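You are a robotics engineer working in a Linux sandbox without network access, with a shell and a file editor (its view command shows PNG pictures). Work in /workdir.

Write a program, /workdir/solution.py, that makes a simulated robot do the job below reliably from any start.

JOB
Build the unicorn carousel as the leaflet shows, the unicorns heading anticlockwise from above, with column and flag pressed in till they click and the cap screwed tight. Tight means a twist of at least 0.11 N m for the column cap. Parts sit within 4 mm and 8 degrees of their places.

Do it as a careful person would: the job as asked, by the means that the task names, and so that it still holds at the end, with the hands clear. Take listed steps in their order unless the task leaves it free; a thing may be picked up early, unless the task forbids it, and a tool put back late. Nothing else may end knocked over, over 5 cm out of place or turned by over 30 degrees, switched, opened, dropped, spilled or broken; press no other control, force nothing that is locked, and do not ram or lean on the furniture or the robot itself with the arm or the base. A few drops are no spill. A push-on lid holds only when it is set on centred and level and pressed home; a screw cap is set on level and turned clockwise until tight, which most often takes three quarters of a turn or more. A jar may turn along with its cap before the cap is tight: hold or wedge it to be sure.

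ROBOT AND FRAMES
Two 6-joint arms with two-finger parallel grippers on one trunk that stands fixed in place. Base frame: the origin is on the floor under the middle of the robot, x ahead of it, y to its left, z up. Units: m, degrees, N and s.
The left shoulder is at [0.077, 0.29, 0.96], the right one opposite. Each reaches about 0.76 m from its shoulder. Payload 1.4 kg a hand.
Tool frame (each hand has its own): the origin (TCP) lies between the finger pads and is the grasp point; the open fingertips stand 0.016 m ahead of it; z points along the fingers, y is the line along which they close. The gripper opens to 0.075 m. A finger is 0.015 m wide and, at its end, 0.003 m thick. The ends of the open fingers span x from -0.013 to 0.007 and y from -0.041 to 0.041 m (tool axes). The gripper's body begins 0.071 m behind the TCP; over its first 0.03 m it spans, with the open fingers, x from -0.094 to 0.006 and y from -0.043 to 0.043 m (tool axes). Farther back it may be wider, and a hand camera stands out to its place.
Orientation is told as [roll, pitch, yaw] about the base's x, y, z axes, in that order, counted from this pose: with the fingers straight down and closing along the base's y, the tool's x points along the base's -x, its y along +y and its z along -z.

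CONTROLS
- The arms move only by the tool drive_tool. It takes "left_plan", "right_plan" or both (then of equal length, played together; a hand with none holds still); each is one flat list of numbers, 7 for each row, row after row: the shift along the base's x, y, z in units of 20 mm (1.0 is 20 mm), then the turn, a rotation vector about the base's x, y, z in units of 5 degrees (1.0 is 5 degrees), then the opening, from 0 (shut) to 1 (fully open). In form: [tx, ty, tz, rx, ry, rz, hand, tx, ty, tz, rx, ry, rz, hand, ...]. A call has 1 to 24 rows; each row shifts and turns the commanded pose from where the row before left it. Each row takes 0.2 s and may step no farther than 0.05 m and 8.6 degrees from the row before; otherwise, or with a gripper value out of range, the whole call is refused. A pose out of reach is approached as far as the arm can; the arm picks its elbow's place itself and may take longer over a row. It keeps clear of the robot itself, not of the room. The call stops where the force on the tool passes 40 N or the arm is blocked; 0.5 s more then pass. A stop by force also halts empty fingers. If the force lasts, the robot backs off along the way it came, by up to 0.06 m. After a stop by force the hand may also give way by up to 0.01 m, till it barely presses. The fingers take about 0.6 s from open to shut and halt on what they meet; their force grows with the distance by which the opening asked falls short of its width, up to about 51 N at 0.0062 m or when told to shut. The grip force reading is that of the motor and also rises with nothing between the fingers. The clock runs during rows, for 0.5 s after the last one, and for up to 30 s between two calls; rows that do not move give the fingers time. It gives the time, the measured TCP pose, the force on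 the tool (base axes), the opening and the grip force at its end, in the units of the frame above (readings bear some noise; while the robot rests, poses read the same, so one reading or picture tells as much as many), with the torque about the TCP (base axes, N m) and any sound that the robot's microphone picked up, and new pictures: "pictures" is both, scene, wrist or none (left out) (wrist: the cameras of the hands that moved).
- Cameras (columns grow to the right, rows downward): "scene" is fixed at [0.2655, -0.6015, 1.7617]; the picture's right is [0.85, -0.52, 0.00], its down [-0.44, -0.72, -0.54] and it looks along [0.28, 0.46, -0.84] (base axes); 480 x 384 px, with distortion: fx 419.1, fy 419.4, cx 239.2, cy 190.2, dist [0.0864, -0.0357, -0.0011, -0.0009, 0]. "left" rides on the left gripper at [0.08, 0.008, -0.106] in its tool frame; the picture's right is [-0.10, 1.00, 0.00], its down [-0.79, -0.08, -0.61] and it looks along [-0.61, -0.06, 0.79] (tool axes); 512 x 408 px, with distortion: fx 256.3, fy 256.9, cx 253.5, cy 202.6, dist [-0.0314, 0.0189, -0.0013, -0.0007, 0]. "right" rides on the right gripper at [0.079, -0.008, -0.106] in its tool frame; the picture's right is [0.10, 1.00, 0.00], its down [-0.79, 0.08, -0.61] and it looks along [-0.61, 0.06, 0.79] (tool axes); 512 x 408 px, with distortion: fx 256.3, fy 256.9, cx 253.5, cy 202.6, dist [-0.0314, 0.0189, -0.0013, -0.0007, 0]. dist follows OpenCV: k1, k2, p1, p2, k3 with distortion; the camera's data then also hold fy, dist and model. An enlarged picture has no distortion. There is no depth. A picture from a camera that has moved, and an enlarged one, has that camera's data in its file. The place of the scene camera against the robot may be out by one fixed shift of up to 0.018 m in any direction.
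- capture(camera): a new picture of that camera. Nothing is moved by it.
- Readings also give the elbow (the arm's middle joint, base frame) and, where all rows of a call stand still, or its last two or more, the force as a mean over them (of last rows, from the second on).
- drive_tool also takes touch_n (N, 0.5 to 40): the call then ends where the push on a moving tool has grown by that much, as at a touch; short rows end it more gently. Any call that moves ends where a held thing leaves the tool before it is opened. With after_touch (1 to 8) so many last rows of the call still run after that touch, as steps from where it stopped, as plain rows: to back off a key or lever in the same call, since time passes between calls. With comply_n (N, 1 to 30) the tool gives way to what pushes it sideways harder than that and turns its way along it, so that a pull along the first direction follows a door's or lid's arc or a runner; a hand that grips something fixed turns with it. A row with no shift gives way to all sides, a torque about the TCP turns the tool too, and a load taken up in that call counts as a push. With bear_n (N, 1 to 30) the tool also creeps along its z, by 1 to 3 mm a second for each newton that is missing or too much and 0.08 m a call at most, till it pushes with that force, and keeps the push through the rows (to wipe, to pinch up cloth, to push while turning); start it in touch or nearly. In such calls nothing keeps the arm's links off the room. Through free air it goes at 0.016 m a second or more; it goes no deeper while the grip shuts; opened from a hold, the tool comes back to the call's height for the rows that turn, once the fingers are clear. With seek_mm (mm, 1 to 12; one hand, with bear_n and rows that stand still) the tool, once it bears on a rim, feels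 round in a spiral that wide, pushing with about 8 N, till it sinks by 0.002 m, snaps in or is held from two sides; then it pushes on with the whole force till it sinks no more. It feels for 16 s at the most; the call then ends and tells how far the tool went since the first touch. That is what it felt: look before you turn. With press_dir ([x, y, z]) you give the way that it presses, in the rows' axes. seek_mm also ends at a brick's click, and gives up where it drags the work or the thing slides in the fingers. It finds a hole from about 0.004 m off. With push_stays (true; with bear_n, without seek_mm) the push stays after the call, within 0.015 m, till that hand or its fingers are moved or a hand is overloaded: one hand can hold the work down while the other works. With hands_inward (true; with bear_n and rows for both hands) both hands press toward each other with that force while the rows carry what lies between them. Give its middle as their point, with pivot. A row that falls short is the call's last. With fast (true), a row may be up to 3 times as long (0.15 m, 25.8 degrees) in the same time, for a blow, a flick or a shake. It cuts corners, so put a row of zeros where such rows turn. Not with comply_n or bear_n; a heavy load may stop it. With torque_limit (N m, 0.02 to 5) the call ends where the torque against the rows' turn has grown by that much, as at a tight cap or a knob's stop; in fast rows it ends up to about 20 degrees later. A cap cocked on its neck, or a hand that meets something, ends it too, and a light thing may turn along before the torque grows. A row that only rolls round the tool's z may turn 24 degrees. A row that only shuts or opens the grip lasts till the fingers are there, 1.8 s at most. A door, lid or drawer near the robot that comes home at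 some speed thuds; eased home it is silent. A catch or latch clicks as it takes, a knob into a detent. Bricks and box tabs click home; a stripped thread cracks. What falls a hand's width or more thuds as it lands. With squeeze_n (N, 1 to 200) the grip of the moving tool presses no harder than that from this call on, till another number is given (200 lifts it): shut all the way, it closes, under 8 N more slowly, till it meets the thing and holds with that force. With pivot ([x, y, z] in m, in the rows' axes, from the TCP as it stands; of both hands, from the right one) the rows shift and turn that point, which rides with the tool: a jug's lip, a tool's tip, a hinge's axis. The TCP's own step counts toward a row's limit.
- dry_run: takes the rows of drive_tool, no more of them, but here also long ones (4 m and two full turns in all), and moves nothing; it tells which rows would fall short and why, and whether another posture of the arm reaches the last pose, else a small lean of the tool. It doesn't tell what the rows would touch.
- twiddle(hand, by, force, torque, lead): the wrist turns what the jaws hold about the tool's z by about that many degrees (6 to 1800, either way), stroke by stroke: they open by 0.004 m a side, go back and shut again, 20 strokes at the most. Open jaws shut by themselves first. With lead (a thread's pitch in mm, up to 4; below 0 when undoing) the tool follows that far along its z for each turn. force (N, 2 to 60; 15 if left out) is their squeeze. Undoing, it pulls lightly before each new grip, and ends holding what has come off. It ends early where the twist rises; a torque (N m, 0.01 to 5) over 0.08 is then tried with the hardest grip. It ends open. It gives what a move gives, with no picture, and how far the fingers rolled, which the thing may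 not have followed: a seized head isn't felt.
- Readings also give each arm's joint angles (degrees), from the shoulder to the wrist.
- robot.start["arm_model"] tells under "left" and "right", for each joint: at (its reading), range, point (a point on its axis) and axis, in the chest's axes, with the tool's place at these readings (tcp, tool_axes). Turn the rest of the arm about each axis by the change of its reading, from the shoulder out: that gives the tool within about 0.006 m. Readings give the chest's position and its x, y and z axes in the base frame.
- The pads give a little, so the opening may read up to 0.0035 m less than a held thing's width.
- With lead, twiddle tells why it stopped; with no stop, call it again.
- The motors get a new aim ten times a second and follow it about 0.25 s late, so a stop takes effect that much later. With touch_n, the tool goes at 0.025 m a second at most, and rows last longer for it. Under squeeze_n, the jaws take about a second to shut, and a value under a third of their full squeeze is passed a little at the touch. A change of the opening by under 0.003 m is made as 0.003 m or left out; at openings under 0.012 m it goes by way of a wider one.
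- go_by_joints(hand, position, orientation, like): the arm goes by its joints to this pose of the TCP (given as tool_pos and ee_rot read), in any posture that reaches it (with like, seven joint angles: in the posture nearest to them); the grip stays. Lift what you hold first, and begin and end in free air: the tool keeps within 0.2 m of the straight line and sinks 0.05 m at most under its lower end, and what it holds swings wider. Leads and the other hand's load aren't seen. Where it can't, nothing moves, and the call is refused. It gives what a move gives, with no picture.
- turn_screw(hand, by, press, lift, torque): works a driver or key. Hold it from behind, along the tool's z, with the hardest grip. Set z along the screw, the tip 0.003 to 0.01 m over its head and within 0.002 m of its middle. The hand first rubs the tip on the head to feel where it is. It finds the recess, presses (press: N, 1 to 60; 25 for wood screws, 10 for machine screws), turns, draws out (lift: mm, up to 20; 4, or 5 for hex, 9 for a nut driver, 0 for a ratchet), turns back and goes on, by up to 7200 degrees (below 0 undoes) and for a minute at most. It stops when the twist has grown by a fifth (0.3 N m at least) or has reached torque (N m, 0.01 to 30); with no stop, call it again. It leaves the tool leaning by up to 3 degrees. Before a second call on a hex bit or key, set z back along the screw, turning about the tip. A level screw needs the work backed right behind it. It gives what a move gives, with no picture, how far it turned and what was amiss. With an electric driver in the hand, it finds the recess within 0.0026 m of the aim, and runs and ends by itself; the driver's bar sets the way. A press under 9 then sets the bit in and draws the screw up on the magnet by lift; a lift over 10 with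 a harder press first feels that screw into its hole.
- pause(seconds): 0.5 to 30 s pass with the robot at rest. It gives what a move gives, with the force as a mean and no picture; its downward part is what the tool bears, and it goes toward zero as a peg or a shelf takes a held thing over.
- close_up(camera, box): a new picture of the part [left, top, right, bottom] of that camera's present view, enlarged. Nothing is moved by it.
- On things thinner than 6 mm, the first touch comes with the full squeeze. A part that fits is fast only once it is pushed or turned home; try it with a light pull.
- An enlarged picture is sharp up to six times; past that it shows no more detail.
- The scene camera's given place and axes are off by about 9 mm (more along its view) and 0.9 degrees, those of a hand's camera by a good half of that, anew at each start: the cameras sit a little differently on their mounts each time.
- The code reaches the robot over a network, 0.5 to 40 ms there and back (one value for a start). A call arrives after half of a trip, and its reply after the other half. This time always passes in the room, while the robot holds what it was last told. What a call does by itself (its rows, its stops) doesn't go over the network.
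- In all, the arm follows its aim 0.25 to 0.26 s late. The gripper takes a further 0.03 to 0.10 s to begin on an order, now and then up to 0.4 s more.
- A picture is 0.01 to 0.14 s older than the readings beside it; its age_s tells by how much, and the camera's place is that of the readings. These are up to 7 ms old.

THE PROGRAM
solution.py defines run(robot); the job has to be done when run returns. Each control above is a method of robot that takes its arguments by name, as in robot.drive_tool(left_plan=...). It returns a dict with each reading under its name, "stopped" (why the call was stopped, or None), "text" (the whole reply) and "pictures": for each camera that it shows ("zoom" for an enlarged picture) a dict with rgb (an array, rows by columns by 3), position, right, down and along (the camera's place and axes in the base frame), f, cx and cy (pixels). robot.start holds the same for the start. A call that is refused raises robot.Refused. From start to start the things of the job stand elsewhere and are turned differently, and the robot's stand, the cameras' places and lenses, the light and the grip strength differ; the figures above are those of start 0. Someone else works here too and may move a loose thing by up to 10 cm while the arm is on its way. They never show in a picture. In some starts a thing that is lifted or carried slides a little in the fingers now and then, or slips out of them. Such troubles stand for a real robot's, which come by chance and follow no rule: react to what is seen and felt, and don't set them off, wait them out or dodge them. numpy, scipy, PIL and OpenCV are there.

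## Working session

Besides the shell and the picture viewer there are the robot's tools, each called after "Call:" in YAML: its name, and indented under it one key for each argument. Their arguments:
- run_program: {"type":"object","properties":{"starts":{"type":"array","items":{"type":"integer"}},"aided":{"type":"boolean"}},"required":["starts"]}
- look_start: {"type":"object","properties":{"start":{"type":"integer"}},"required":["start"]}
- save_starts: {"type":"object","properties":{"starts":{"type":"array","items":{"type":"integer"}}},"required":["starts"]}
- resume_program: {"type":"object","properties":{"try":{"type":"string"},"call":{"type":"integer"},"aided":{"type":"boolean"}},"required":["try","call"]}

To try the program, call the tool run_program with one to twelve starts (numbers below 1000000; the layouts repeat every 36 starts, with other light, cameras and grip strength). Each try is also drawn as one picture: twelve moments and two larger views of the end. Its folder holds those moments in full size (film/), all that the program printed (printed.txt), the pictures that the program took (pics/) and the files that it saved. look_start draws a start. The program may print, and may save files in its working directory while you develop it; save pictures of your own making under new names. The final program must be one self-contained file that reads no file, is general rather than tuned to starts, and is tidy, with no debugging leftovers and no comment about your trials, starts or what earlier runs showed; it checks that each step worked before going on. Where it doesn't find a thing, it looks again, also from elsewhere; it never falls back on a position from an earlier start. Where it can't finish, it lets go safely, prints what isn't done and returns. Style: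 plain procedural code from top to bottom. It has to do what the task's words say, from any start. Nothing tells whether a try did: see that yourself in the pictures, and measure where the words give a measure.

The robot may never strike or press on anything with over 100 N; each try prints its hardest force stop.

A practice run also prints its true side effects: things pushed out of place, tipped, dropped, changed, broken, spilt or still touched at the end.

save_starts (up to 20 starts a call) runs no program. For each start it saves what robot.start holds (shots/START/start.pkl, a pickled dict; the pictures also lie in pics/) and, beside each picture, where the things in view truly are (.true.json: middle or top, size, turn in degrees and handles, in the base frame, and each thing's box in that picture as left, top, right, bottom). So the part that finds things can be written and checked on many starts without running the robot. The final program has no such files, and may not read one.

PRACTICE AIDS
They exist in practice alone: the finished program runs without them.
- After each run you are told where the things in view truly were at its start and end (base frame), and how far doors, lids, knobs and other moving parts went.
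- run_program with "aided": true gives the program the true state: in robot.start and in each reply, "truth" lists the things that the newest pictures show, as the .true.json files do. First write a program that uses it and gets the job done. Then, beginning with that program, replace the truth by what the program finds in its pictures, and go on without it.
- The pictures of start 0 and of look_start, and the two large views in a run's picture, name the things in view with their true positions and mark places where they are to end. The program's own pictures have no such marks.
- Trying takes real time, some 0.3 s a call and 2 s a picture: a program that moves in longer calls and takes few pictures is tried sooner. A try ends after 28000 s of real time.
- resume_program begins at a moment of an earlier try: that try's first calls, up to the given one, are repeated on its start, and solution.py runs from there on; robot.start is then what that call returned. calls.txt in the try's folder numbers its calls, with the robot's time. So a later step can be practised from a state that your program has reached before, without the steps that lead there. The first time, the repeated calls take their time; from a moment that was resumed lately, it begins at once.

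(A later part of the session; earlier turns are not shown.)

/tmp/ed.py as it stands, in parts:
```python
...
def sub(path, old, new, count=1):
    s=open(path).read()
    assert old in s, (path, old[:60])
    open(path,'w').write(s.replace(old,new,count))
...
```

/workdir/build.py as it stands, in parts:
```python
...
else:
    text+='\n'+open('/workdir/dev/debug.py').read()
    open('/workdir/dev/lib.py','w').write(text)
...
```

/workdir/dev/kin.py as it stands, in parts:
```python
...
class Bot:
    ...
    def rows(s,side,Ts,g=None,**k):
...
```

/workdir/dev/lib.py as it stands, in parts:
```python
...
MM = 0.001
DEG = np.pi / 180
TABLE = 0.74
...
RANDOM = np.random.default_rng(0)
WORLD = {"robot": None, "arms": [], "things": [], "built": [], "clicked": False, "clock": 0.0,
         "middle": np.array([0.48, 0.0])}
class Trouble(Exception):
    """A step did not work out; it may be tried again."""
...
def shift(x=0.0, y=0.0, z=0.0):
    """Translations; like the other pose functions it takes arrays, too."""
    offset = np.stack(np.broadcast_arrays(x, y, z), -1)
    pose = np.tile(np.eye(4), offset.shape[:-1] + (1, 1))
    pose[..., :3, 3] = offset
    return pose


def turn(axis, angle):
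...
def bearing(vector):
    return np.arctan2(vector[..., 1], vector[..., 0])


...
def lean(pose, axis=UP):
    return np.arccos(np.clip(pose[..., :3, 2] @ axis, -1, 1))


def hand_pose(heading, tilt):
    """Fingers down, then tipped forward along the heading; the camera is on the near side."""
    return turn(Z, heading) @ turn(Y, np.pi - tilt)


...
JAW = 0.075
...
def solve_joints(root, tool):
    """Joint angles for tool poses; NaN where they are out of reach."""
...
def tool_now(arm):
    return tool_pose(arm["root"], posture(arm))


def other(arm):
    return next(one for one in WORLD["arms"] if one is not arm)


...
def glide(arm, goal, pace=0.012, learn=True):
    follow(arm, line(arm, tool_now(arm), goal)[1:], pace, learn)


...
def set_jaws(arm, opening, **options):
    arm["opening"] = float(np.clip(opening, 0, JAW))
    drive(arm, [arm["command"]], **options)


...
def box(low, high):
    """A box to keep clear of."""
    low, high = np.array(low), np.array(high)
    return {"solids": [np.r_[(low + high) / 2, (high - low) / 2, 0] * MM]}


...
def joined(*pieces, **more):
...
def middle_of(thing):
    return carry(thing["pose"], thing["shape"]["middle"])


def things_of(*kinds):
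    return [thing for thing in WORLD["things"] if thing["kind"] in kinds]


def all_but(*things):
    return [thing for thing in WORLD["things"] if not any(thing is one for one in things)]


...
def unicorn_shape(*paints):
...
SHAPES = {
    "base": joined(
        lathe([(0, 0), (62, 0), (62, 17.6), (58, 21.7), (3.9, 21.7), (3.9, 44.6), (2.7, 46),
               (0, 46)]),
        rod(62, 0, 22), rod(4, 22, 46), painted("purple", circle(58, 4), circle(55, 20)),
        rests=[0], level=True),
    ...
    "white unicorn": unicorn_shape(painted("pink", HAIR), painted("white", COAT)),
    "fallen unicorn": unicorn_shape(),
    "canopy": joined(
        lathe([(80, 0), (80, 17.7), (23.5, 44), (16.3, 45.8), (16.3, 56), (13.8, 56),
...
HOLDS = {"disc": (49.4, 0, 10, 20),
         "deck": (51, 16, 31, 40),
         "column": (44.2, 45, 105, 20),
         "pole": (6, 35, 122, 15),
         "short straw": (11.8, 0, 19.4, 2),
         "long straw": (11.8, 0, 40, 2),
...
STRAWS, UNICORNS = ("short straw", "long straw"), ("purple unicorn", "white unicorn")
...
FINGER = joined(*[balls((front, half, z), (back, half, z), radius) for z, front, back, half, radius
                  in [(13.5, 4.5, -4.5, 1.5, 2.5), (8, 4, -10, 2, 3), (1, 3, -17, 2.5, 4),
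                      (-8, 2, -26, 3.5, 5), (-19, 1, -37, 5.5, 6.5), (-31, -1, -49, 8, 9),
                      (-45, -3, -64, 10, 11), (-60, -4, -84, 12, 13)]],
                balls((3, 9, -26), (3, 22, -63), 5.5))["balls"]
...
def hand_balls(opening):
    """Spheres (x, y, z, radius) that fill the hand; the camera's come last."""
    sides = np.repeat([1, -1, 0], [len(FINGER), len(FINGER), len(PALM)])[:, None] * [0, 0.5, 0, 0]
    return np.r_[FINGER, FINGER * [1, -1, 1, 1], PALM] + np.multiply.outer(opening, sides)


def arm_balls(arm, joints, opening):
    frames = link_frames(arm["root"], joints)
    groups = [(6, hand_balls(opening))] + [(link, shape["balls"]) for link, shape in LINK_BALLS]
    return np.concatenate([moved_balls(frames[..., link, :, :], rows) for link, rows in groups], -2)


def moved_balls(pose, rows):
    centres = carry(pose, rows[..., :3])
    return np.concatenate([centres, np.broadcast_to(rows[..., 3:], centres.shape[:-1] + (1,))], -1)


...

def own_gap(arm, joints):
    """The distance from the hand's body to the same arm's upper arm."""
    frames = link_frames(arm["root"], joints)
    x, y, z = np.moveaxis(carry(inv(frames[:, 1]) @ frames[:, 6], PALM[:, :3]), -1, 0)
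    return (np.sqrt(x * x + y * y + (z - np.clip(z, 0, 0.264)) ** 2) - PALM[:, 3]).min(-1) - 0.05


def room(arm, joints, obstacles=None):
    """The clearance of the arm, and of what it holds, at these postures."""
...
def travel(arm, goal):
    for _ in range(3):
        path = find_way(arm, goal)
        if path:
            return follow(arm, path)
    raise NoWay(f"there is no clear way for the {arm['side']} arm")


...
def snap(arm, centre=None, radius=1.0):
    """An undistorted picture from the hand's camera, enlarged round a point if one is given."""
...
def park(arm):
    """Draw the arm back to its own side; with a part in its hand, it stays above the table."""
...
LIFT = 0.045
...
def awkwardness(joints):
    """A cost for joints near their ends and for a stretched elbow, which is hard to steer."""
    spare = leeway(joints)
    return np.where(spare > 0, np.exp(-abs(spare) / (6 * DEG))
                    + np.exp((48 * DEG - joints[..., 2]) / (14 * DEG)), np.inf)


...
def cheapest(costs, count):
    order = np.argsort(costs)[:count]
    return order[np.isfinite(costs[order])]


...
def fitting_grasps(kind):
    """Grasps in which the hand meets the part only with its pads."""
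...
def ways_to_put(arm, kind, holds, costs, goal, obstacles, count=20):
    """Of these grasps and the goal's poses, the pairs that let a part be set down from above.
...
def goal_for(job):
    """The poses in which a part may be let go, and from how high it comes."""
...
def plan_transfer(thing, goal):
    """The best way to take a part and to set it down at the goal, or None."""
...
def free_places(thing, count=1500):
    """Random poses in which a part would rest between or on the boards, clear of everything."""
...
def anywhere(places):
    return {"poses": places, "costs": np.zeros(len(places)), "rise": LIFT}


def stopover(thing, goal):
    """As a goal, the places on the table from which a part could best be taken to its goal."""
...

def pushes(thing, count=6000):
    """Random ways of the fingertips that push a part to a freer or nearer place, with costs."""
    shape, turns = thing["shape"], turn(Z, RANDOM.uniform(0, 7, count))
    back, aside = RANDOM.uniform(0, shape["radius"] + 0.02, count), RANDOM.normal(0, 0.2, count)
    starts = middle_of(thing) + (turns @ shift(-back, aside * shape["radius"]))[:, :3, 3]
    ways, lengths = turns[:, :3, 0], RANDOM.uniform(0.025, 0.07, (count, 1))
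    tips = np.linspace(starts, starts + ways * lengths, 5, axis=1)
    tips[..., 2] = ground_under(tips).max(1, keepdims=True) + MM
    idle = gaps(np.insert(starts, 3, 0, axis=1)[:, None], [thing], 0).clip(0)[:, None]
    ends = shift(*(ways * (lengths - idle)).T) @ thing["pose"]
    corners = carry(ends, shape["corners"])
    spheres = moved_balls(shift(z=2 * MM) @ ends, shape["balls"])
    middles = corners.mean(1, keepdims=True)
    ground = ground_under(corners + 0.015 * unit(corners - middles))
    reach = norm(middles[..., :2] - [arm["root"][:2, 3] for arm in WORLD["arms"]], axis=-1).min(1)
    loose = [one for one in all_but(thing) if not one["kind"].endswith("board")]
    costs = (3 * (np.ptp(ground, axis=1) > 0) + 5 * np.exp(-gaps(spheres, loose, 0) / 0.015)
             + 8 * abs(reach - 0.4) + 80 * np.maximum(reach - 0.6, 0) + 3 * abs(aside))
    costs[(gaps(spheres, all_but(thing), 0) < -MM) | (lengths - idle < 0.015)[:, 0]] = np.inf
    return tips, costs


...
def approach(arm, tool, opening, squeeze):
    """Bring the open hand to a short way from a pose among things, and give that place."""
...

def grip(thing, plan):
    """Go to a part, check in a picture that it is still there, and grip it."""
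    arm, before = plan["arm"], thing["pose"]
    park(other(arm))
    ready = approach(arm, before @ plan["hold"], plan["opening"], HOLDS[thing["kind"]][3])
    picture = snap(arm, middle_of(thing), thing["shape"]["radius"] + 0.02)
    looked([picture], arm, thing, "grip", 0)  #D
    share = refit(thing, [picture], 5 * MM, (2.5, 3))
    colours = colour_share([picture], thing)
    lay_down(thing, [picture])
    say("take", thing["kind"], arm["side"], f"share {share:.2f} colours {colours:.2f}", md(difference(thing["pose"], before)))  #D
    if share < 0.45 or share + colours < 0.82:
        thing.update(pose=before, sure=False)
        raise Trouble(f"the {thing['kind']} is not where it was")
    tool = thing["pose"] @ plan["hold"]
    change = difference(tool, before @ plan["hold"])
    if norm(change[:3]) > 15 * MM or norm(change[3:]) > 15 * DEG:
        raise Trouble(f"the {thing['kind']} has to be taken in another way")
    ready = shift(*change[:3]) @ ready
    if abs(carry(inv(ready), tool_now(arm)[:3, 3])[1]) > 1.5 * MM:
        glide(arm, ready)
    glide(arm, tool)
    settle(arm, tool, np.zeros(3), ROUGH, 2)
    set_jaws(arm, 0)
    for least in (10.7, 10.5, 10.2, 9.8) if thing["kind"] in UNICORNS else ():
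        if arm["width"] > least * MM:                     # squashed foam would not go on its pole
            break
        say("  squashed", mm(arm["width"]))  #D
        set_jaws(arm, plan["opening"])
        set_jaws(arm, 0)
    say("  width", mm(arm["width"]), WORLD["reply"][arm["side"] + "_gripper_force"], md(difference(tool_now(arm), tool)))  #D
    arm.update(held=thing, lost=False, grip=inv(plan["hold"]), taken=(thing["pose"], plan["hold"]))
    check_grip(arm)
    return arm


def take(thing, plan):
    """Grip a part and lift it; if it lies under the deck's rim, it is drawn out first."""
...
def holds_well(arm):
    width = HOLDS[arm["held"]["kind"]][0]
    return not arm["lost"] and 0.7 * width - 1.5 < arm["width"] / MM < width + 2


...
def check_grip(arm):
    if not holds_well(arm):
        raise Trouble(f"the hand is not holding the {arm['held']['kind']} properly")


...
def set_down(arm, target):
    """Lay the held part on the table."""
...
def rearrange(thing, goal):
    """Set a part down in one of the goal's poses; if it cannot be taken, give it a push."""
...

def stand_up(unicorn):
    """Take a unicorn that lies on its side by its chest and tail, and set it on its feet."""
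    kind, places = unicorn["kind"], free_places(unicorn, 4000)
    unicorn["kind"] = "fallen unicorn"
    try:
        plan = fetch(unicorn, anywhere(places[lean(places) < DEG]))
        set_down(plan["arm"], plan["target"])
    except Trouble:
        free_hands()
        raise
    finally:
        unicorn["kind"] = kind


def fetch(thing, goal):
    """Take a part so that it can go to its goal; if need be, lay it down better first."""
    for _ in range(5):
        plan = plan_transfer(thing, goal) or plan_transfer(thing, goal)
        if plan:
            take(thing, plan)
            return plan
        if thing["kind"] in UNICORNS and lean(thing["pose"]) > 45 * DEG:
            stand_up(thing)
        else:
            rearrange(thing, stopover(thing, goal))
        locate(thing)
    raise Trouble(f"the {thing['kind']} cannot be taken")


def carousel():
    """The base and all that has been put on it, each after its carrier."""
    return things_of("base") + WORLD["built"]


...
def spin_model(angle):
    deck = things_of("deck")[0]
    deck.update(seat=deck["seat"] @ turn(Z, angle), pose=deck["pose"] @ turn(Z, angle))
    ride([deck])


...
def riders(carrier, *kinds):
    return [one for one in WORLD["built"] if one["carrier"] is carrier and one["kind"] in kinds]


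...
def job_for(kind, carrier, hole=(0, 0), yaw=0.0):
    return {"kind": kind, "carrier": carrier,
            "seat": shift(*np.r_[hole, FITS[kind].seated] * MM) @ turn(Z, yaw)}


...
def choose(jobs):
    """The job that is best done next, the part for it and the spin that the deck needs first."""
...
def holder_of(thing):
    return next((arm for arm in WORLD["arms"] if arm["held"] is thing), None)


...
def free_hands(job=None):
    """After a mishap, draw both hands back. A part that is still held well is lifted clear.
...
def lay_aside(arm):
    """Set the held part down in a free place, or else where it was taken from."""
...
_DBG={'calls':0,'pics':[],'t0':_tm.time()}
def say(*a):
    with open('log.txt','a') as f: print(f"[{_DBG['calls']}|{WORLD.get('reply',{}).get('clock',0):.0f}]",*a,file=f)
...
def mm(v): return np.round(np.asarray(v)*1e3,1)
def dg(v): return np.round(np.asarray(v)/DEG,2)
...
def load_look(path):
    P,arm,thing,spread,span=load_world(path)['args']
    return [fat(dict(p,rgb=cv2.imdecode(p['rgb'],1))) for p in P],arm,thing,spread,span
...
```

```bash
cd /workdir; python3 - <<'E'
import sys,re
sys.path.insert(0,'/workdir/dev')
from ed import *
sub('src/45_parts.py','''    "fallen unicorn": unicorn_shape(),
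''','''    # The box keeps the fingers away from its head, by which they would spin it out of the grip.
    "fallen unicorn": joined(unicorn_shape(), box((-45, -25, 34), (45, 25, 60))),
''')
sub('src/50_room.py','''def own_gap(arm, joints):
''','''def apart(spheres, others):
    """The least distance between two sets of spheres."""
    ways = spheres[..., :, None, :] - others[..., None, :, :] * [1, 1, 1, -1]
    return (norm(ways[..., :3], axis=-1) - ways[..., 3]).min((-2, -1))


def own_gap(arm, joints):
''')
sub('src/75_plans.py','''def pushes(thing, count=6000):
''','''def plan_hand_over(giver, kind, goal, count=40000):
    """The posture in which a hand offers its part, and how the other one takes it to a goal."""
    thing, taker, opening = giver["held"], other(giver), (HOLDS[kind][0] + 16) * MM
    holds, costs = [rows[:300] for rows in fitting_grasps(kind)]
    free = apart(moved_balls(giver["grip"] @ holds, hand_balls(opening)), hand_balls(giver["width"]))
    costs = costs + np.where(free > 2 * MM, 3 * np.exp(-abs(free) / (4 * MM)), np.inf)
    ways = np.array(ways_to_put(taker, kind, holds, costs, goal, all_but(thing), 40))
    if not len(ways):
        raise Trouble(f"the {kind} cannot be passed to the other hand")
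    i, j, costs = RANDOM.choice(ways, count).T
    i, j, axis = np.int32(i), np.int32(j), carousel()[0]["pose"][:3, 3]
    points = RANDOM.uniform((0.25, -0.35, TABLE + 0.05), (0.65, 0.35, TABLE + 0.3), (count, 3))
    heading, tilt, roll = RANDOM.uniform((-90, -30, -110), (90, 100, 110), (count, 3)).T * DEG
    offered = (shift(*points.T) @ hand_pose(bearing(points - giver["root"][:3, 3]) + heading, tilt)
               @ turn(Z, roll))
    backs = shift(z=np.array([0, -LIFT]))
    given = solve_joints(giver["root"], offered[:, None] @ backs)
    taken = solve_joints(taker["root"], (offered @ giver["grip"] @ holds[i])[:, None] @ backs)
    costs = (costs + awkwardness(given).max(1) + awkwardness(taken).max(1)
             + 8 * (points[:, 2] - TABLE) + 4 * (norm((points - axis)[:, :2], axis=1) < 0.16))
    best = cheapest(costs, 500)
    for arm, joints in ((giver, given), (taker, taken)):
        for back in range(2):
            free = room({**arm, "held": None}, joints[best, back], all_but(thing))
            costs[best] += np.where(free > 0.02, 0, np.inf)
    for k in best[cheapest(costs[best], 30)]:
        if apart(arm_balls(giver, given[k, 0], JAW)[2 * len(FINGER):],
                 arm_balls(taker, taken[k, 0], opening)[2 * len(FINGER):]) > 0.02:
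            say("hand over", giver["side"], f"{costs[k]:.1f}", mm(points[k]), dg(given[k, 0]), dg(taken[k, 0]), mm(holds[i[k]][:3, 3]), holds[i[k]][:3, 2])  #D
            return given[k, 0], {"arm": taker, "hold": holds[i[k]], "opening": opening,
                                 "target": goal["poses"][j[k]]}
    raise Trouble(f"there is no room to pass the {kind} to the other hand")


def pushes(thing, count=6000):
''')
s=open('src/80_handling.py').read()
old=s[s.index('def grip(thing, plan):'):s.index('    picture = snap(arm, middle_of(thing), thing["shape"]["radius"] + 0.02)')]
s=s.replace(old,'''def grip(thing, plan):
    """Go to a part and grip it."""
    arm, tool = plan["arm"], thing["pose"] @ plan["hold"]
    park(other(arm))
    close_in(thing, plan, approach(arm, tool, plan["opening"], HOLDS[thing["kind"]][3]))
    return arm


def close_in(thing, plan, ready):
    """From a pose a short way off, check in a picture that a part is still there, and grip it."""
    arm, before = plan["arm"], thing["pose"]
''')
s=s.replace('''    set_jaws(arm, 0)
    for least in (10.7, 10.5, 10.2, 9.8) if thing["kind"] in UNICORNS else ():
        if arm["width"] > least * MM:                     # squashed foam would not go on its pole
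''','''    set_jaws(arm, 0)
    for least in (10.7, 10.5, 10.2, 9.8) if thing["kind"] in UNICORNS else ():
        say("  first", mm(arm["width"]), WORLD["reply"][arm["side"] + "_gripper_force"])  #D
        set_jaws(arm, 0)                                  # so light a grip takes time to settle
        if arm["width"] > least * MM:                     # squashed foam would not go on its pole
''')
s=s.replace('''    check_grip(arm)
    return arm


def take(''','''    check_grip(arm)


def take(''')
old=s[s.index('def stand_up(unicorn):'):s.index('def fetch(thing, goal):')]
s=s.replace(old,'''def hand_over(giver, kind, goal):
    """Pass a unicorn that is held by its chest and rump to the other hand, which takes it by its
    flanks. If that fails, the first hand keeps it."""
    thing, taker = giver["held"], other(giver)
    joints, plan = plan_hand_over(giver, kind, goal)
    travel(giver, joints)
    check_grip(giver)
    ready = thing["pose"] @ plan["hold"] @ shift(z=-LIFT)
    set_jaws(taker, plan["opening"], squeeze_n=HOLDS[kind][3])
    travel(taker, solve_joints(taker["root"], ready))
    thing["kind"] = kind
    try:
        close_in(thing, plan, ready)
    except Trouble:
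        thing["kind"], taker["held"] = "fallen unicorn", None
        set_jaws(taker, plan["opening"])
        glide(taker, ready)
        raise
    giver["held"], taker["taken"] = None, (plan["target"], plan["hold"])
    set_jaws(giver, 0.068)
    glide(giver, tool_now(giver) @ shift(z=-LIFT))
    check_grip(taker)
    return plan


def stand_up(unicorn, goal):
    """Set a unicorn that lies on its side on its feet, in one of the goal's poses."""
    kind, unicorn["kind"] = unicorn["kind"], "fallen unicorn"
    try:
        giver = fetch(unicorn, anywhere(free_places(unicorn)))["arm"]
        plan = hand_over(giver, kind, goal)
        park(giver)
        set_down(plan["arm"], plan["target"])
    except Trouble:
        if holder_of(unicorn) and holds_well(holder_of(unicorn)):
            lay_aside(holder_of(unicorn))
        free_hands()
        raise
    finally:
        unicorn["kind"] = kind


''')
s=s.replace('''        if thing["kind"] in UNICORNS and lean(thing["pose"]) > 45 * DEG:
            stand_up(thing)
        else:
            rearrange(thing, stopover(thing, goal))
''','''        fallen = thing["kind"] in UNICORNS and lean(thing["pose"]) > 45 * DEG
        (stand_up if fallen else rearrange)(thing, stopover(thing, goal))
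''')
open('src/80_handling.py','w').write(s)
E
./build.py lib; cat > dev/t64.py <<'E'
from lib import *
from lib import _DBG
import lib,time
_DBG['draw']=0;_DBG['looks']=0; lib.say=print
h,c=fitting_grasps('fallen unicorn');print(len(h))
o=np.argsort(c)[:300:20]
for k in o: print(round(c[k],2),mm(h[k][:3,3]),h[k][:3,2],h[k][:3,0])
for n in (604,637,652,715,767,814,864):
    P,arm,thing,spread,span=load_look(f'../runs/074_start22/looks/{n:04d}.pkl')
    thing['shape']=SHAPES['white unicorn'];thing['kind']='white unicorn'
    pole=[p for p in things_of('pole') if riders(p,'long straw')][0]
    job=job_for('white unicorn',pole)
    spin_model(choose([job])[2])
    t=time.time()
    goal=stopover(thing,goal_for(job)); print('places',len(goal['poses']),np.sort(goal['costs'])[:5])
    thing['kind']='fallen unicorn'
    p=plan_transfer(thing,anywhere(free_places(thing)))
    if not p: print(n,'no plan');continue
    print(n,mm(p['hold'][:3,3]),p['hold'][:3,2],p['hold'][:3,0])
    g=p['arm'];g.update(held=thing,grip=inv(p['hold']),width=.048)
    try: plan_hand_over(g,'white unicorn',goal)
    except Trouble as e: print(e)
    print('time',time.time()-t)
E
./py t64.py
```

```text
1910
0.05 [ 0.  10.  20.9] [-0. -1.  0.] [0. 0. 1.]
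0.08 [ 0.   8.3 21.1] [-0.   -0.99 -0.11] [-0.   -0.11  0.99]
0.08 [ 0.   7.6 14.4] [-0.   -0.1   0.99] [0.   0.99 0.1 ]
0.08 [ 0.   1.1 13.1] [0.   0.04 1.  ] [ 0.    1.   -0.04]
0.08 [ -0.  -11.7  18.6] [0.   0.96 0.29] [-0.   -0.29  0.96]
0.08 [-0.  -2.3 13.8] [-0.   -0.02  1.  ] [0.   1.   0.02]
0.08 [-0.  -3.7 13.5] [0.   0.68 0.74] [-0.   -0.74  0.68]
0.08 [ 0.   3.8 13.1] [-0.   -0.51  0.86] [0.   0.86 0.51]
0.08 [ 0.   4.5 20.7] [-0.   -0.99  0.17] [0.   0.17 0.99]
0.08 [ 0.   4.2 12.9] [-0.   -0.37  0.93] [-0.   -0.93 -0.37]
0.08 [-0.  -7.6 19.4] [0.   0.98 0.18] [-0.   -0.18  0.98]
0.08 [ 0.  12.1 17.1] [-0.   -0.87  0.5 ] [0.   0.5  0.87]
0.08 [-0.  -1.6 20.4] [ 0.    1.   -0.07] [0.   0.07 1.  ]
0.08 [ 0.   2.  13.2] [0.   0.57 0.82] [ 0.    0.82 -0.57]
0.08 [-0.  -0.2 12.7] [0.   0.33 0.94] [-0.   -0.94  0.33]
choose white unicorn 6.8 0.0
places 308 [0.5 0.5 0.5 0.5 0.5]
604 no plan
choose white unicorn 6.8 0.0
places 344 [0.5 0.5 0.5 0.5 0.5]
plan fallen unicorn left 0.4
637 [-0.  12.7 17.5] [-0.   -1.    0.09] [0.   0.09 1.  ]
hand over left 3.5 [283.3 335.4 895.5] [ 20.41  -5.94 129.44  54.2    0.71 -68.31] [ 64.6   69.19  85.26 -69.63 -38.81 -89.81] [ 1.5 -0.  30.1] [-0.25  0.   -0.97]
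time 1.3322162628173828
choose white unicorn 6.8 0.0
places 303 [0.5 0.5 0.5 0.5 0.5]
plan fallen unicorn left 0.3
652 [ 0.  12.5 18.3] [-0.   -1.    0.02] [0.   0.02 1.  ]
hand over left 2.7 [409.4 313.4 861.3] [ 11.92  37.42  85.79  68.72   6.87 -56.38] [ 64.53  65.54  78.58 -38.75  29.28  96.26] [-2.1  0.  30.8] [ 0.56  0.   -0.83]
time 1.3605930805206299
choose white unicorn 6.8 0.0
places 305 [0.5 0.5 0.5 0.5 0.5]
plan fallen unicorn left 0.3
715 [ 0.  12.5 18.3] [-0.   -1.    0.02] [-0.    0.02  1.  ]
hand over left 3.1 [382.8 337.5 987.3] [ 35.19   0.96 124.47  30.93  54.79 -47.23] [ 66.33  59.17  77.17 -60.05  22.13  27.9 ] [-2.1  0.  30.8] [ 0.56  0.   -0.83]
time 1.3250305652618408
choose white unicorn 6.8 0.0
places 314 [0.5 0.5 0.5 0.5 0.5]
plan fallen unicorn left 0.4
767 [ 0.  12.8 21.4] [-0.   -0.99 -0.15] [ 0.   -0.15  0.99]
hand over left 2.5 [425.2 345.7 831.8] [ 19.61  37.5   93.42  54.74  13.9  -59.24] [ 62.32  74.83  58.14 -23.44  20.    80.82] [-4.8  0.  29.5] [ 0.58  0.   -0.81]
time 1.4151604175567627
choose white unicorn 6.8 0.0
places 302 [0.5 0.5 0.5 0.5 0.5]
plan fallen unicorn left 0.4
814 [ 0.  12.5 18.3] [-0.   -1.    0.02] [0.   0.02 1.  ]
hand over left 2.8 [379.9 340.4 916.9] [ 13.32  14.76 101.73  63.13  -3.5  -73.73] [ 62.5   69.61  75.6  -57.97   9.94  92.66] [-2.1  0.  30.8] [ 0.56  0.   -0.83]
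time 1.3292696475982666
choose white unicorn 6.8 0.0
places 311 [0.5 0.5 0.5 0.5 0.5]
plan fallen unicorn left 0.4
864 [ 0.  12.4 16.8] [-0.   -0.88  0.48] [0.   0.48 0.88]
hand over left 3.9 [577.  172.9 960.9] [  4.25  40.59 104.78 -38.44  54.97 -95.44] [ 32.67  58.83  64.46 -27.52 -35.07  14.65] [-3.5  0.  31. ] [ 0.15  0.   -0.99]
time 1.2004575729370117
```

```bash
cd /workdir; ls; ls src; wc -l src/*; ls runs | tail -20
```

```text
build.py
dev
lg
mont.py
pics
py
runs
shots
solution.py
src
start0
10_poses.py
20_arm.py
30_motion.py
40_shapes.py
45_parts.py
50_room.py
60_vision.py
65_views.py
70_search.py
75_plans.py
80_handling.py
85_turning.py
87_headings.py
90_steps.py
99_run.py
   123 src/10_poses.py
   116 src/20_arm.py
   187 src/30_motion.py
   109 src/40_shapes.py
   175 src/45_parts.py
   174 src/50_room.py
   307 src/60_vision.py
   164 src/65_views.py
   381 src/70_search.py
   353 src/75_plans.py
   720 src/80_handling.py
   250 src/85_turning.py
   105 src/87_headings.py
   323 src/90_steps.py
    48 src/99_run.py
  3535 total
071_start51
071_start54
072_start38
072_start40
072_start45
072_start46
072_start51
072_start54
073_start39
073_start42
073_start48
073_start49
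073_start53
073_start54
074_start20
074_start21
074_start22
074_start23
074_start24
074_start25
```

```bash
cd /workdir; cat src/70_search.py
```

```text
# ------------------------------------------------------------------------------- finding things

# Ranges of hue and saturation and the least brightness, with the table's grey as 1.
COLOURS = {"purple": (250, 295, 0.33, 1, 0.45), "teal": (140, 185, 0.18, 1, 0.6),
           "blue": (200, 235, 0.4, 1, 0.4), "red": (345, 9, 0.35, 1, 0.5),
           "orange": (9, 29, 0.64, 1, 0.5), "gold": (30, 55, 0.64, 1, 0.4),
           "brass": (31, 55, 0.55, 1, 0.35), "wood": (22, 50, 0.3, 0.68, 0.7),
           "pink": (310, 350, 0.25, 0.8, 0.6), "white": (0, 359.99, 0, 0.27, 1.25)}


def coloured(picture, colour, lenience=0.0):
    if "hsv" not in picture:
        picture["hsv"] = cv2.split(cv2.cvtColor(picture["smooth"] / picture["arm"]["grey"],
                                                cv2.COLOR_RGB2HSV))
    hue, saturation, value = picture["hsv"]
    first, last, dull, vivid, dark = COLOURS[colour]
    return (((hue - first) % 360 <= (last - first) % 360) & (saturation >= dull - lenience)
            & (saturation <= vivid) & (value > dark - 2.5 * lenience))


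def uncovered(picture, things, boards):
    """A mask of the picture that is 0 where the hands or these things are."""
    mask = np.ones(picture["rgb"].shape[:2], np.uint8)
    hands = moved_balls(inv(picture["pose"]), picture["hands"])
    for (x, y, z, radius) in hands[hands[:, 2] > 0.02]:
        spot = np.array([x, y]) / z * picture["f"] + picture["centre"]
        cv2.circle(mask, np.int32(spot).tolist(), int(1.1 * radius / z * picture["f"]), 0, -1)
    for thing in things:
        for solid in thing["shape"]["solids"][thing["kind"].endswith("board") and not boards:]:
            points = carry(thing["pose"], corners_of(solid))
            if carry(inv(picture["pose"]), points)[:, 2].max() > 0.02:
                hull = cv2.convexHull(np.int32(pixels(picture, points).clip(-9000, 9000)))
                cv2.fillConvexPoly(mask, hull, 0)
    return cv2.erode(mask, np.ones((5, 5)))


def evidence(pictures, thing, decoys=()):
    """For each picture and colour of the thing: 1 where it shows, -1 where not, 0 if in doubt."""
    known = [one for one in all_but(thing) if one["sure"]] + list(decoys)
    maps = []
    for picture in pictures:
        free = uncovered(picture, known, thing["kind"] == "board")
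        blur = max(1, MM * picture["scale"])
        maps.append([])
        for colour, _ in thing["shape"]["paint"]:
            value = np.maximum(2.0 * coloured(picture, colour), coloured(picture, "white")) - 1
            value = cv2.dilate(np.float32(value), np.ones((2 * round(blur) + 1,) * 2)) * free
            maps[-1].append(np.pad(cv2.GaussianBlur(value, (0, 0), 1.3 * blur), 1))
    return maps


def support(pictures, maps, shape, poses):
    """For each pose and picture, how well the colours agree, from -1 to 1."""
    def values(picture, image, points):
        return sample(image, pixels(picture, carry(poses, points)) + 1)

    scores = []
    for picture, images in zip(pictures, maps):
        means = [values(picture, image, points).mean(1)
                 for image, (_, points) in zip(images, shape["paint"])]
        scores.append(0.5 * means[0] + 0.5 * np.mean(means, axis=0))
        if "surround" in shape:
            scores[-1] -= values(picture, images[0], shape["surround"] * MM).clip(0).mean(1)
    return np.array(scores).T


def resting(shape, rest, rows):
    """Poses on the table. Rows are x, y, lift, yaw and two tilts."""
    x, y, lift, yaw, roll, pitch = rows.T
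    poses = (shift(x, y) @ turn(X, roll) @ turn(Y, pitch) @ turn(Z, yaw) @ turn(X, rest * DEG)
             @ shift(*-shape["paint"][0][1].mean(0)))
    poses[:, 2, 3] += TABLE + abs(lift) - carry(poses, shape["corners"])[..., 2].min(1)
    return poses


def search(thing, pictures, maps):
    """The poses, one for each way of lying, that fit the colours best; the best comes first."""
    shape, found = thing["shape"], []
    height = TABLE + min(shape["middle"][2], 0.02)
    seeds = np.vstack([on_level(picture, np.argwhere(images[0] > 0.2)[:, ::-1] - 1, height)
                       for picture, images in zip(pictures, maps)])
    low, high = WORLD["middle"] + shape.get("area", ((-0.3, -0.7), (0.45, 0.7)))
    seeds = seeds[((seeds[:, :2] > low) & (seeds[:, :2] < high)).all(1)]
    if not len(seeds):
        return []
    _, first = np.unique(np.round(seeds / (shape["radius"] / 8)), axis=0, return_index=True)
    free = np.array([1, 1, 0, 1, 0, 0] if shape.get("level") else [1] * 6)
    tilt = min(0.12, 0.004 / shape["radius"])
    spread = np.r_[[0.3 * shape["radius"]] * 2, 4 * MM, 0.7, tilt, tilt]
    for rest in shape.get("lies", shape["rests"]):
        rows = RANDOM.normal(0, spread * [1, 1, 1, 10, 0.5, 0.5], (3000, 6)) * free
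        rows[:, :2] += seeds[RANDOM.choice(first, 3000), :2]
        for step in 0.72 ** np.arange(9):
            rows[:, :2] = rows[:, :2].clip(low, high)
            poses = resting(shape, rest, rows)
            scores = support(pictures, maps, shape, poses).clip(-0.4).sum(1)
            scores -= 0.05 * norm(rows[:, [2, 4, 5]] / [0.01, 0.2, 0.2], axis=1) ** 2
            best = np.argsort(-scores)[:int(60 * step) + 5]
            steps = RANDOM.normal(0, step * spread, (400, 6)) * RANDOM.integers(0, 2, (400, 6))
            rows = np.r_[rows[best], rows[RANDOM.choice(best, 400)] + steps * free]
        found.append((scores[best[0]], poses[best[0]]))
    thing["scores"] = sorted([score for score, _ in found])[::-1]  #D
    return [pose for _, pose in sorted(found, key=lambda pair: -pair[0])]


def variants(thing, pose):
    """The pose turned in the ways that the thing's colours cannot tell apart."""
    centre = shift(*carry(pose, thing["shape"]["paint"][0][1].mean(0)))
    return [centre @ turn(Z, yaw * DEG) @ inv(centre) @ pose
            for yaw in thing["shape"].get("yaws", [0])]


def refine(thing, pictures, guesses, doubt=4 * MM, spread=(15, 10), lead=0.0):
    """Fit the outline from each guess and keep the best; gives the share of it that fits.

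    The first guess has a lead over the others.
    """
    if thing["shape"].get("level"):
        spread = (20, 20, 1), (0.3, 0.3, 10)
    cameras, found = [picture["pose"] for picture in pictures], []
    draw, _DBG["draw"] = _DBG.get("draw"), 0  #D
    for thing["pose"] in guesses:
        fit(pictures, [([thing], doubt)],
            [near(thing, *spread)] + [near(picture, 0.8, 0.15) for picture in pictures])
        share = share_of([thing])
        found.append((share + 0.4 * colour_share(pictures, thing) + lead * (not found),
                      thing["pose"], thing["match"], thing["points"]))
        for picture, camera in zip(pictures, cameras):
            picture["pose"] = camera
    _, thing["pose"], thing["match"], thing["points"] = max(found, key=lambda option: option[0])
    _DBG["draw"] = draw; fitted(pictures, [thing], None)  #D
    return share_of([thing])


def refit(thing, pictures, doubt=4 * MM, spread=(15, 10)):
    """Fit a thing that may have come to lean a little; a pole is also tried along its length."""
    shape = thing["shape"]
    foot = shape["corners"][carry(thing["pose"], shape["corners"])[:, 2].argmin()]
    share = refine(thing, pictures, tipped(thing["pose"], foot, 4, 12), doubt, spread, 0.1)
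    if thing["kind"] != "pole":
        return share
    lowest = min(ground_gap(shape, thing["pose"]), 0) - 5 * MM
    guesses = [pose for pose in thing["pose"] @ shift(z=np.r_[0:55:9, -9:-55:-9] * MM)
               if ground_gap(shape, pose) > lowest]
    return refine(thing, pictures, guesses, 2 * MM, spread, 0.03)


def ground_under(points):
    """The height of the table, the board or the carousel's top below each point."""
    heights = np.full(np.shape(points)[:-1], TABLE)
    for board in things_of("pole board", "unicorn board"):
        over = (abs(carry(inv(board["pose"]), points)[..., :2]) < [0.139, 0.134]).all(-1)
        heights[over] += BOARD * MM
    for thing in things_of("base") + [deck for deck in things_of("deck") if deck["placed"]]:
        solid = thing["shape"]["solids"][0]
        over = norm((points - thing["pose"][:3, 3])[..., :2], axis=-1) < solid[6]
        heights[over] = thing["pose"][2, 3] + 2 * solid[5]
    return heights


def ground_gap(shape, pose):
    """How high the lowest point of a shape is above what is under it."""
    corners, middle = carry(pose, shape["corners"]), carry(pose, shape["middle"])
    gap = (corners[:, 2] - ground_under(corners + 4 * MM * unit(middle - corners))).min()
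    return gap if gap > -4 * MM else corners[:, 2].min() - ground_under(middle[None])[0]


def lay_down(thing, pictures):
    """Move a loose thing along the line of sight till it rests on the table or on a board."""
    gap = ground_gap(thing["shape"], thing["pose"])
    flat = abs(wrapped(lean(thing["pose"]), 90 * DEG)) < 3 * DEG or thing["kind"] == "flag"
    if -8 * MM < gap < (5 * MM if flat else 0):
        sight = unit(sum(unit(picture["pose"][:3, 3] - middle_of(thing)) for picture in pictures))
        step = sight * sight[2] / (sight[2] ** 2 + 0.2)       # a level view tells no distance
        thing["pose"] = shift(-gap * step[0], -gap * step[1], -gap) @ thing["pose"]
    say("gap", mm(gap))  #D


def colour_share(pictures, thing):
    """Of a thing's coloured points that nothing else hides, the share that shows its colour."""
    others, hits = [one for one in all_but(thing) if one["sure"]], [0]
    for picture, (colour, local) in itertools.product(pictures, thing["shape"]["paint"]):
        points, eye = carry(thing["pose"], local), picture["pose"][:3, 3]
        seen = ~(hidden_by_balls(picture["hands"], points, eye)
                 | hidden_by_things(others, points, eye))
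        shown = sample(np.float32(coloured(picture, colour, 0.1)), pixels(picture, points)[None])
        hits.extend(shown[0, seen])
    return np.mean(hits)


def recognise(thing, pictures):
    """Find a thing's exact pose in close pictures; tells whether it is there."""
    looked(pictures, pictures[0]["arm"], thing, "recognise", 0)  #D
    maps, before = evidence(pictures, thing), thing["pose"]
    share = refit(thing, pictures) if thing["sure"] else 0
    for _ in range(2):
        if share < 0.77:
            guesses = [variant for pose in search(thing, pictures, maps)
                       for variant in variants(thing, pose)]
            refine(thing, pictures, guesses + [thing["pose"]])
            share = refit(thing, pictures)
    if thing["kind"] == "column":                         # its clear neck may be at the other end
        reverse = thing["pose"] @ shift(z=112.7 * MM) @ turn(X, np.pi)
        share = refine(thing, pictures, [thing["pose"], reverse], 2 * MM)
    colours = support(pictures, maps, thing["shape"], thing["pose"][None]).mean()
    say("recognise", thing["kind"], f"share {share:.2f} colours {colours:.2f}", mm(middle_of(thing)), f"lean {lean(thing['pose']) / DEG:.1f} moved {norm(difference(thing['pose'], before)[:3]) / MM:.1f}")  #D
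    thing["sure"] = (share > (0.4 if colours > 0.9 else 0.5) and colours > 0.1
                     or share > 0.75 and colour_share(pictures, thing) > 0.3)
    if thing["kind"] == "pole":                           # many an edge looks like half a pole
        thing["sure"] &= share > 0.76 and ground_gap(thing["shape"], thing["pose"]) < 15 * MM
    if thing["sure"]:
        lay_down(thing, pictures)
    else:
        thing["pose"] = before
    return thing["sure"]


def nearer_arm(point):
    return min(WORLD["arms"], key=lambda arm: norm(arm["stand"][:3, 3] - point))


def views_of(thing, margin=0.015):
    """Pictures of a thing from two sides."""
    centre, radius = middle_of(thing), thing["shape"]["radius"]
    arm = min(WORLD["arms"], key=lambda arm: bool(arm["held"]) + norm(arm["stand"][:3, 3] - centre))
    park(other(arm))
    _DBG["tag"] = (thing["kind"], _DBG["calls"], thing["pose"].copy())  #D
    corners = thing["shape"]["corners"]
    points = centre + 0.8 * (carry(thing["pose"], RANDOM.choice(corners, 24)) - centre)
    postures = viewpoints(arm, centre, radius + margin, (0.17 + radius, 0.36 + radius), (25, 85))
    return [snap(arm, centre, radius + margin)
            for _ in tour(arm, postures, points, all_but(thing), 2, 0.3 + radius)]


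def survey(arms, xs, ys, count):
    """Pictures of a part of the table; each arm takes those of its own side."""
    pictures = []
    _DBG["tag"] = None  #D
    for arm in arms:
        park(other(arm))
        points = lattice(xs, ys, [TABLE + 0.01])
        points = points[(points[:, 1] * arm["sign"] > -0.1) | (len(arms) == 1)]
        postures = viewpoints(arm, points, 0.1, (0.3, 0.5), (35, 90))
        pictures += [snap(arm) for _ in tour(arm, postures, points, WORLD["things"], count, 0.42)]
    return pictures


def survey_table():
    x, y = WORLD["middle"]
    xs, ys = x + np.arange(-0.2, 0.32, 0.05), y + np.arange(-0.56, 0.55, 0.05)
    return survey(WORLD["arms"], xs, ys, 7)


def is_there(thing):
    try:
        return recognise(thing, views_of(thing))
    except NoWay:
        return False


def spot(thing, pictures):
    """Look closely at the likeliest places of a thing in these pictures, till it is found."""
    decoys, before = [], thing["pose"]
    for _ in range(3):
        for pose in search(thing, pictures, evidence(pictures, thing, decoys))[:1]:
            thing.update(pose=pose, sure=False)
            if is_there(thing):
                return True
            decoys.append(dict(thing))
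            thing["pose"] = before
    return False


def locate(thing):
    """Make sure of where a loose thing is: where it was, else near by, else anywhere."""
    if is_there(thing):
        return
    centre, offsets = middle_of(thing), np.arange(-0.15, 0.16, 0.05)
    if not (spot(thing, survey([nearer_arm(centre)], centre[0] + offsets, centre[1] + offsets, 3))
            or spot(thing, survey_table())):
        raise Trouble(f"the {thing['kind']} is not to be found")


def best_pictures(pictures, thing, count=5):
    return sorted(pictures, key=lambda picture: -len(drawn(picture, thing)[0]))[:count]


def find_large(kind, pictures):
    """Find something large in the survey's pictures, and in more of them if need be."""
    thing = new_thing(kind, np.eye(4))
    for needed in (0.7, 0.65, 0.6, 0.55, 0.5):
        for pose in search(thing, pictures, evidence(pictures, thing)):
            thing["pose"] = pose
            share = refine(thing, best_pictures(pictures, thing), variants(thing, pose), 0.012)
            say(kind, f"{share:.2f}", mm(middle_of(thing)))  #D
            if share > needed:
                thing["sure"] = True
                return
            if needed < 0.68:
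                pictures += views_of(thing)
    raise Trouble(f"the {kind} is not to be found")


def find_small(kind, pictures):
    thing = new_thing(kind, np.eye(4))
    for _ in range(2):
        if spot(thing, pictures):
            return
        pictures += survey_table()
    raise Trouble(f"the {kind} is not to be found")


def stock_boards(pictures):
    """Tell the two boards apart and put in the poles and unicorns that stand on them."""
    shape = SHAPES["unicorn board"]
    maps = evidence(pictures, {"kind": "unicorn board", "shape": shape})
    stable = max(things_of("board"), key=lambda board: support(
        pictures, maps, shape, board["pose"] @ turn(Z, np.arange(4) * 90 * DEG)).sum(1).max())
    for board in things_of("board"):
        board["kind"] = "unicorn board" if board is stable else "pole board"
        board["shape"] = SHAPES[board["kind"]]
        options = board["pose"] @ turn(Z, np.arange(4) * 90 * DEG)
        if board is stable:
            options = [options[support(pictures, maps, shape, options).sum(1).argmax()]]
        refine(board, best_pictures(pictures, board), options, 0.006)
        say(board["kind"], f"{share_of([board]):.2f}", dg(bearing(board["pose"][:3, 0])))  #D
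    rack, stable = things_of("pole board")[0]["pose"], things_of("unicorn board")[0]["pose"]
    poses = np.array([stable @ shift(x * MM, y * MM, BOARD * MM) @ turn(Z, np.pi)
                      for x, y in UNICORN_PEGS])
    probe = {"kind": "purple unicorn", "shape": SHAPES["purple unicorn"]}
    purple = support(pictures, evidence(pictures, probe), probe["shape"], poses).sum(1)
    say("purple", purple)  #D
    for pose, score in zip(poses, purple):
        kind = "purple unicorn" if score > np.median(purple) else "white unicorn"
        new_thing(kind, pose)["sure"] = True
    for x, y in RACK_HOLES:
        new_thing("pole", rack @ shift(x * MM, y * MM, BOARD * MM))["sure"] = True


def find_base():
    """Find the base by its colour and calibrate the arms on it."""
    for arm in WORLD["arms"]:
        park(arm)
    base = new_thing("base", np.eye(4))
    points = lattice(np.arange(0.3, 0.7, 0.06), np.arange(-0.18, 0.2, 0.06), [TABLE])
    for arm in WORLD["arms"] * 2:
        park(other(arm))
        postures = viewpoints(arm, points.mean(0), 0.13, (0.36, 0.5), (50, 90))
        pictures = [snap(arm) for _ in tour(arm, postures, points, WORLD["things"], 2, 0.42)]
        for pose in search(base, pictures, evidence(pictures, base)):
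            base["pose"] = pose
            things_of("walls")[0]["pose"] = shift(*pose[:2, 3], TABLE)
            try:
                calibrate(base)
            except Trouble as trouble:
                report(trouble)
                solve_calibration(base, [[], []])
                continue
            base.update(sure=True, home=base["pose"])
            WORLD["middle"] = base["pose"][:2, 3]
            return
    raise Trouble("the base is not to be found")


def take_stock():
    """Find everything on the table, keeping high above it until it is known."""
    new_thing("stand", np.eye(4))
    new_thing("walls", shift(0.45, 0.1, TABLE))
    unknown = new_thing("unknown", np.eye(4))
    find_base()
    pictures = survey_table()
    WORLD["tiles"] = pictures  #D
    find_large("leaflet", pictures)
    for kind in ("deck", "canopy", "column"):
        find_small(kind, pictures)
    find_large("board", pictures)
    find_large("board", pictures)
    stock_boards(pictures)
    for kind in ["disc", "cap", "crown", "flag"] + ["long straw", "short straw"] * 2:
        find_small(kind, pictures)
    WORLD["things"] = all_but(unknown)
```

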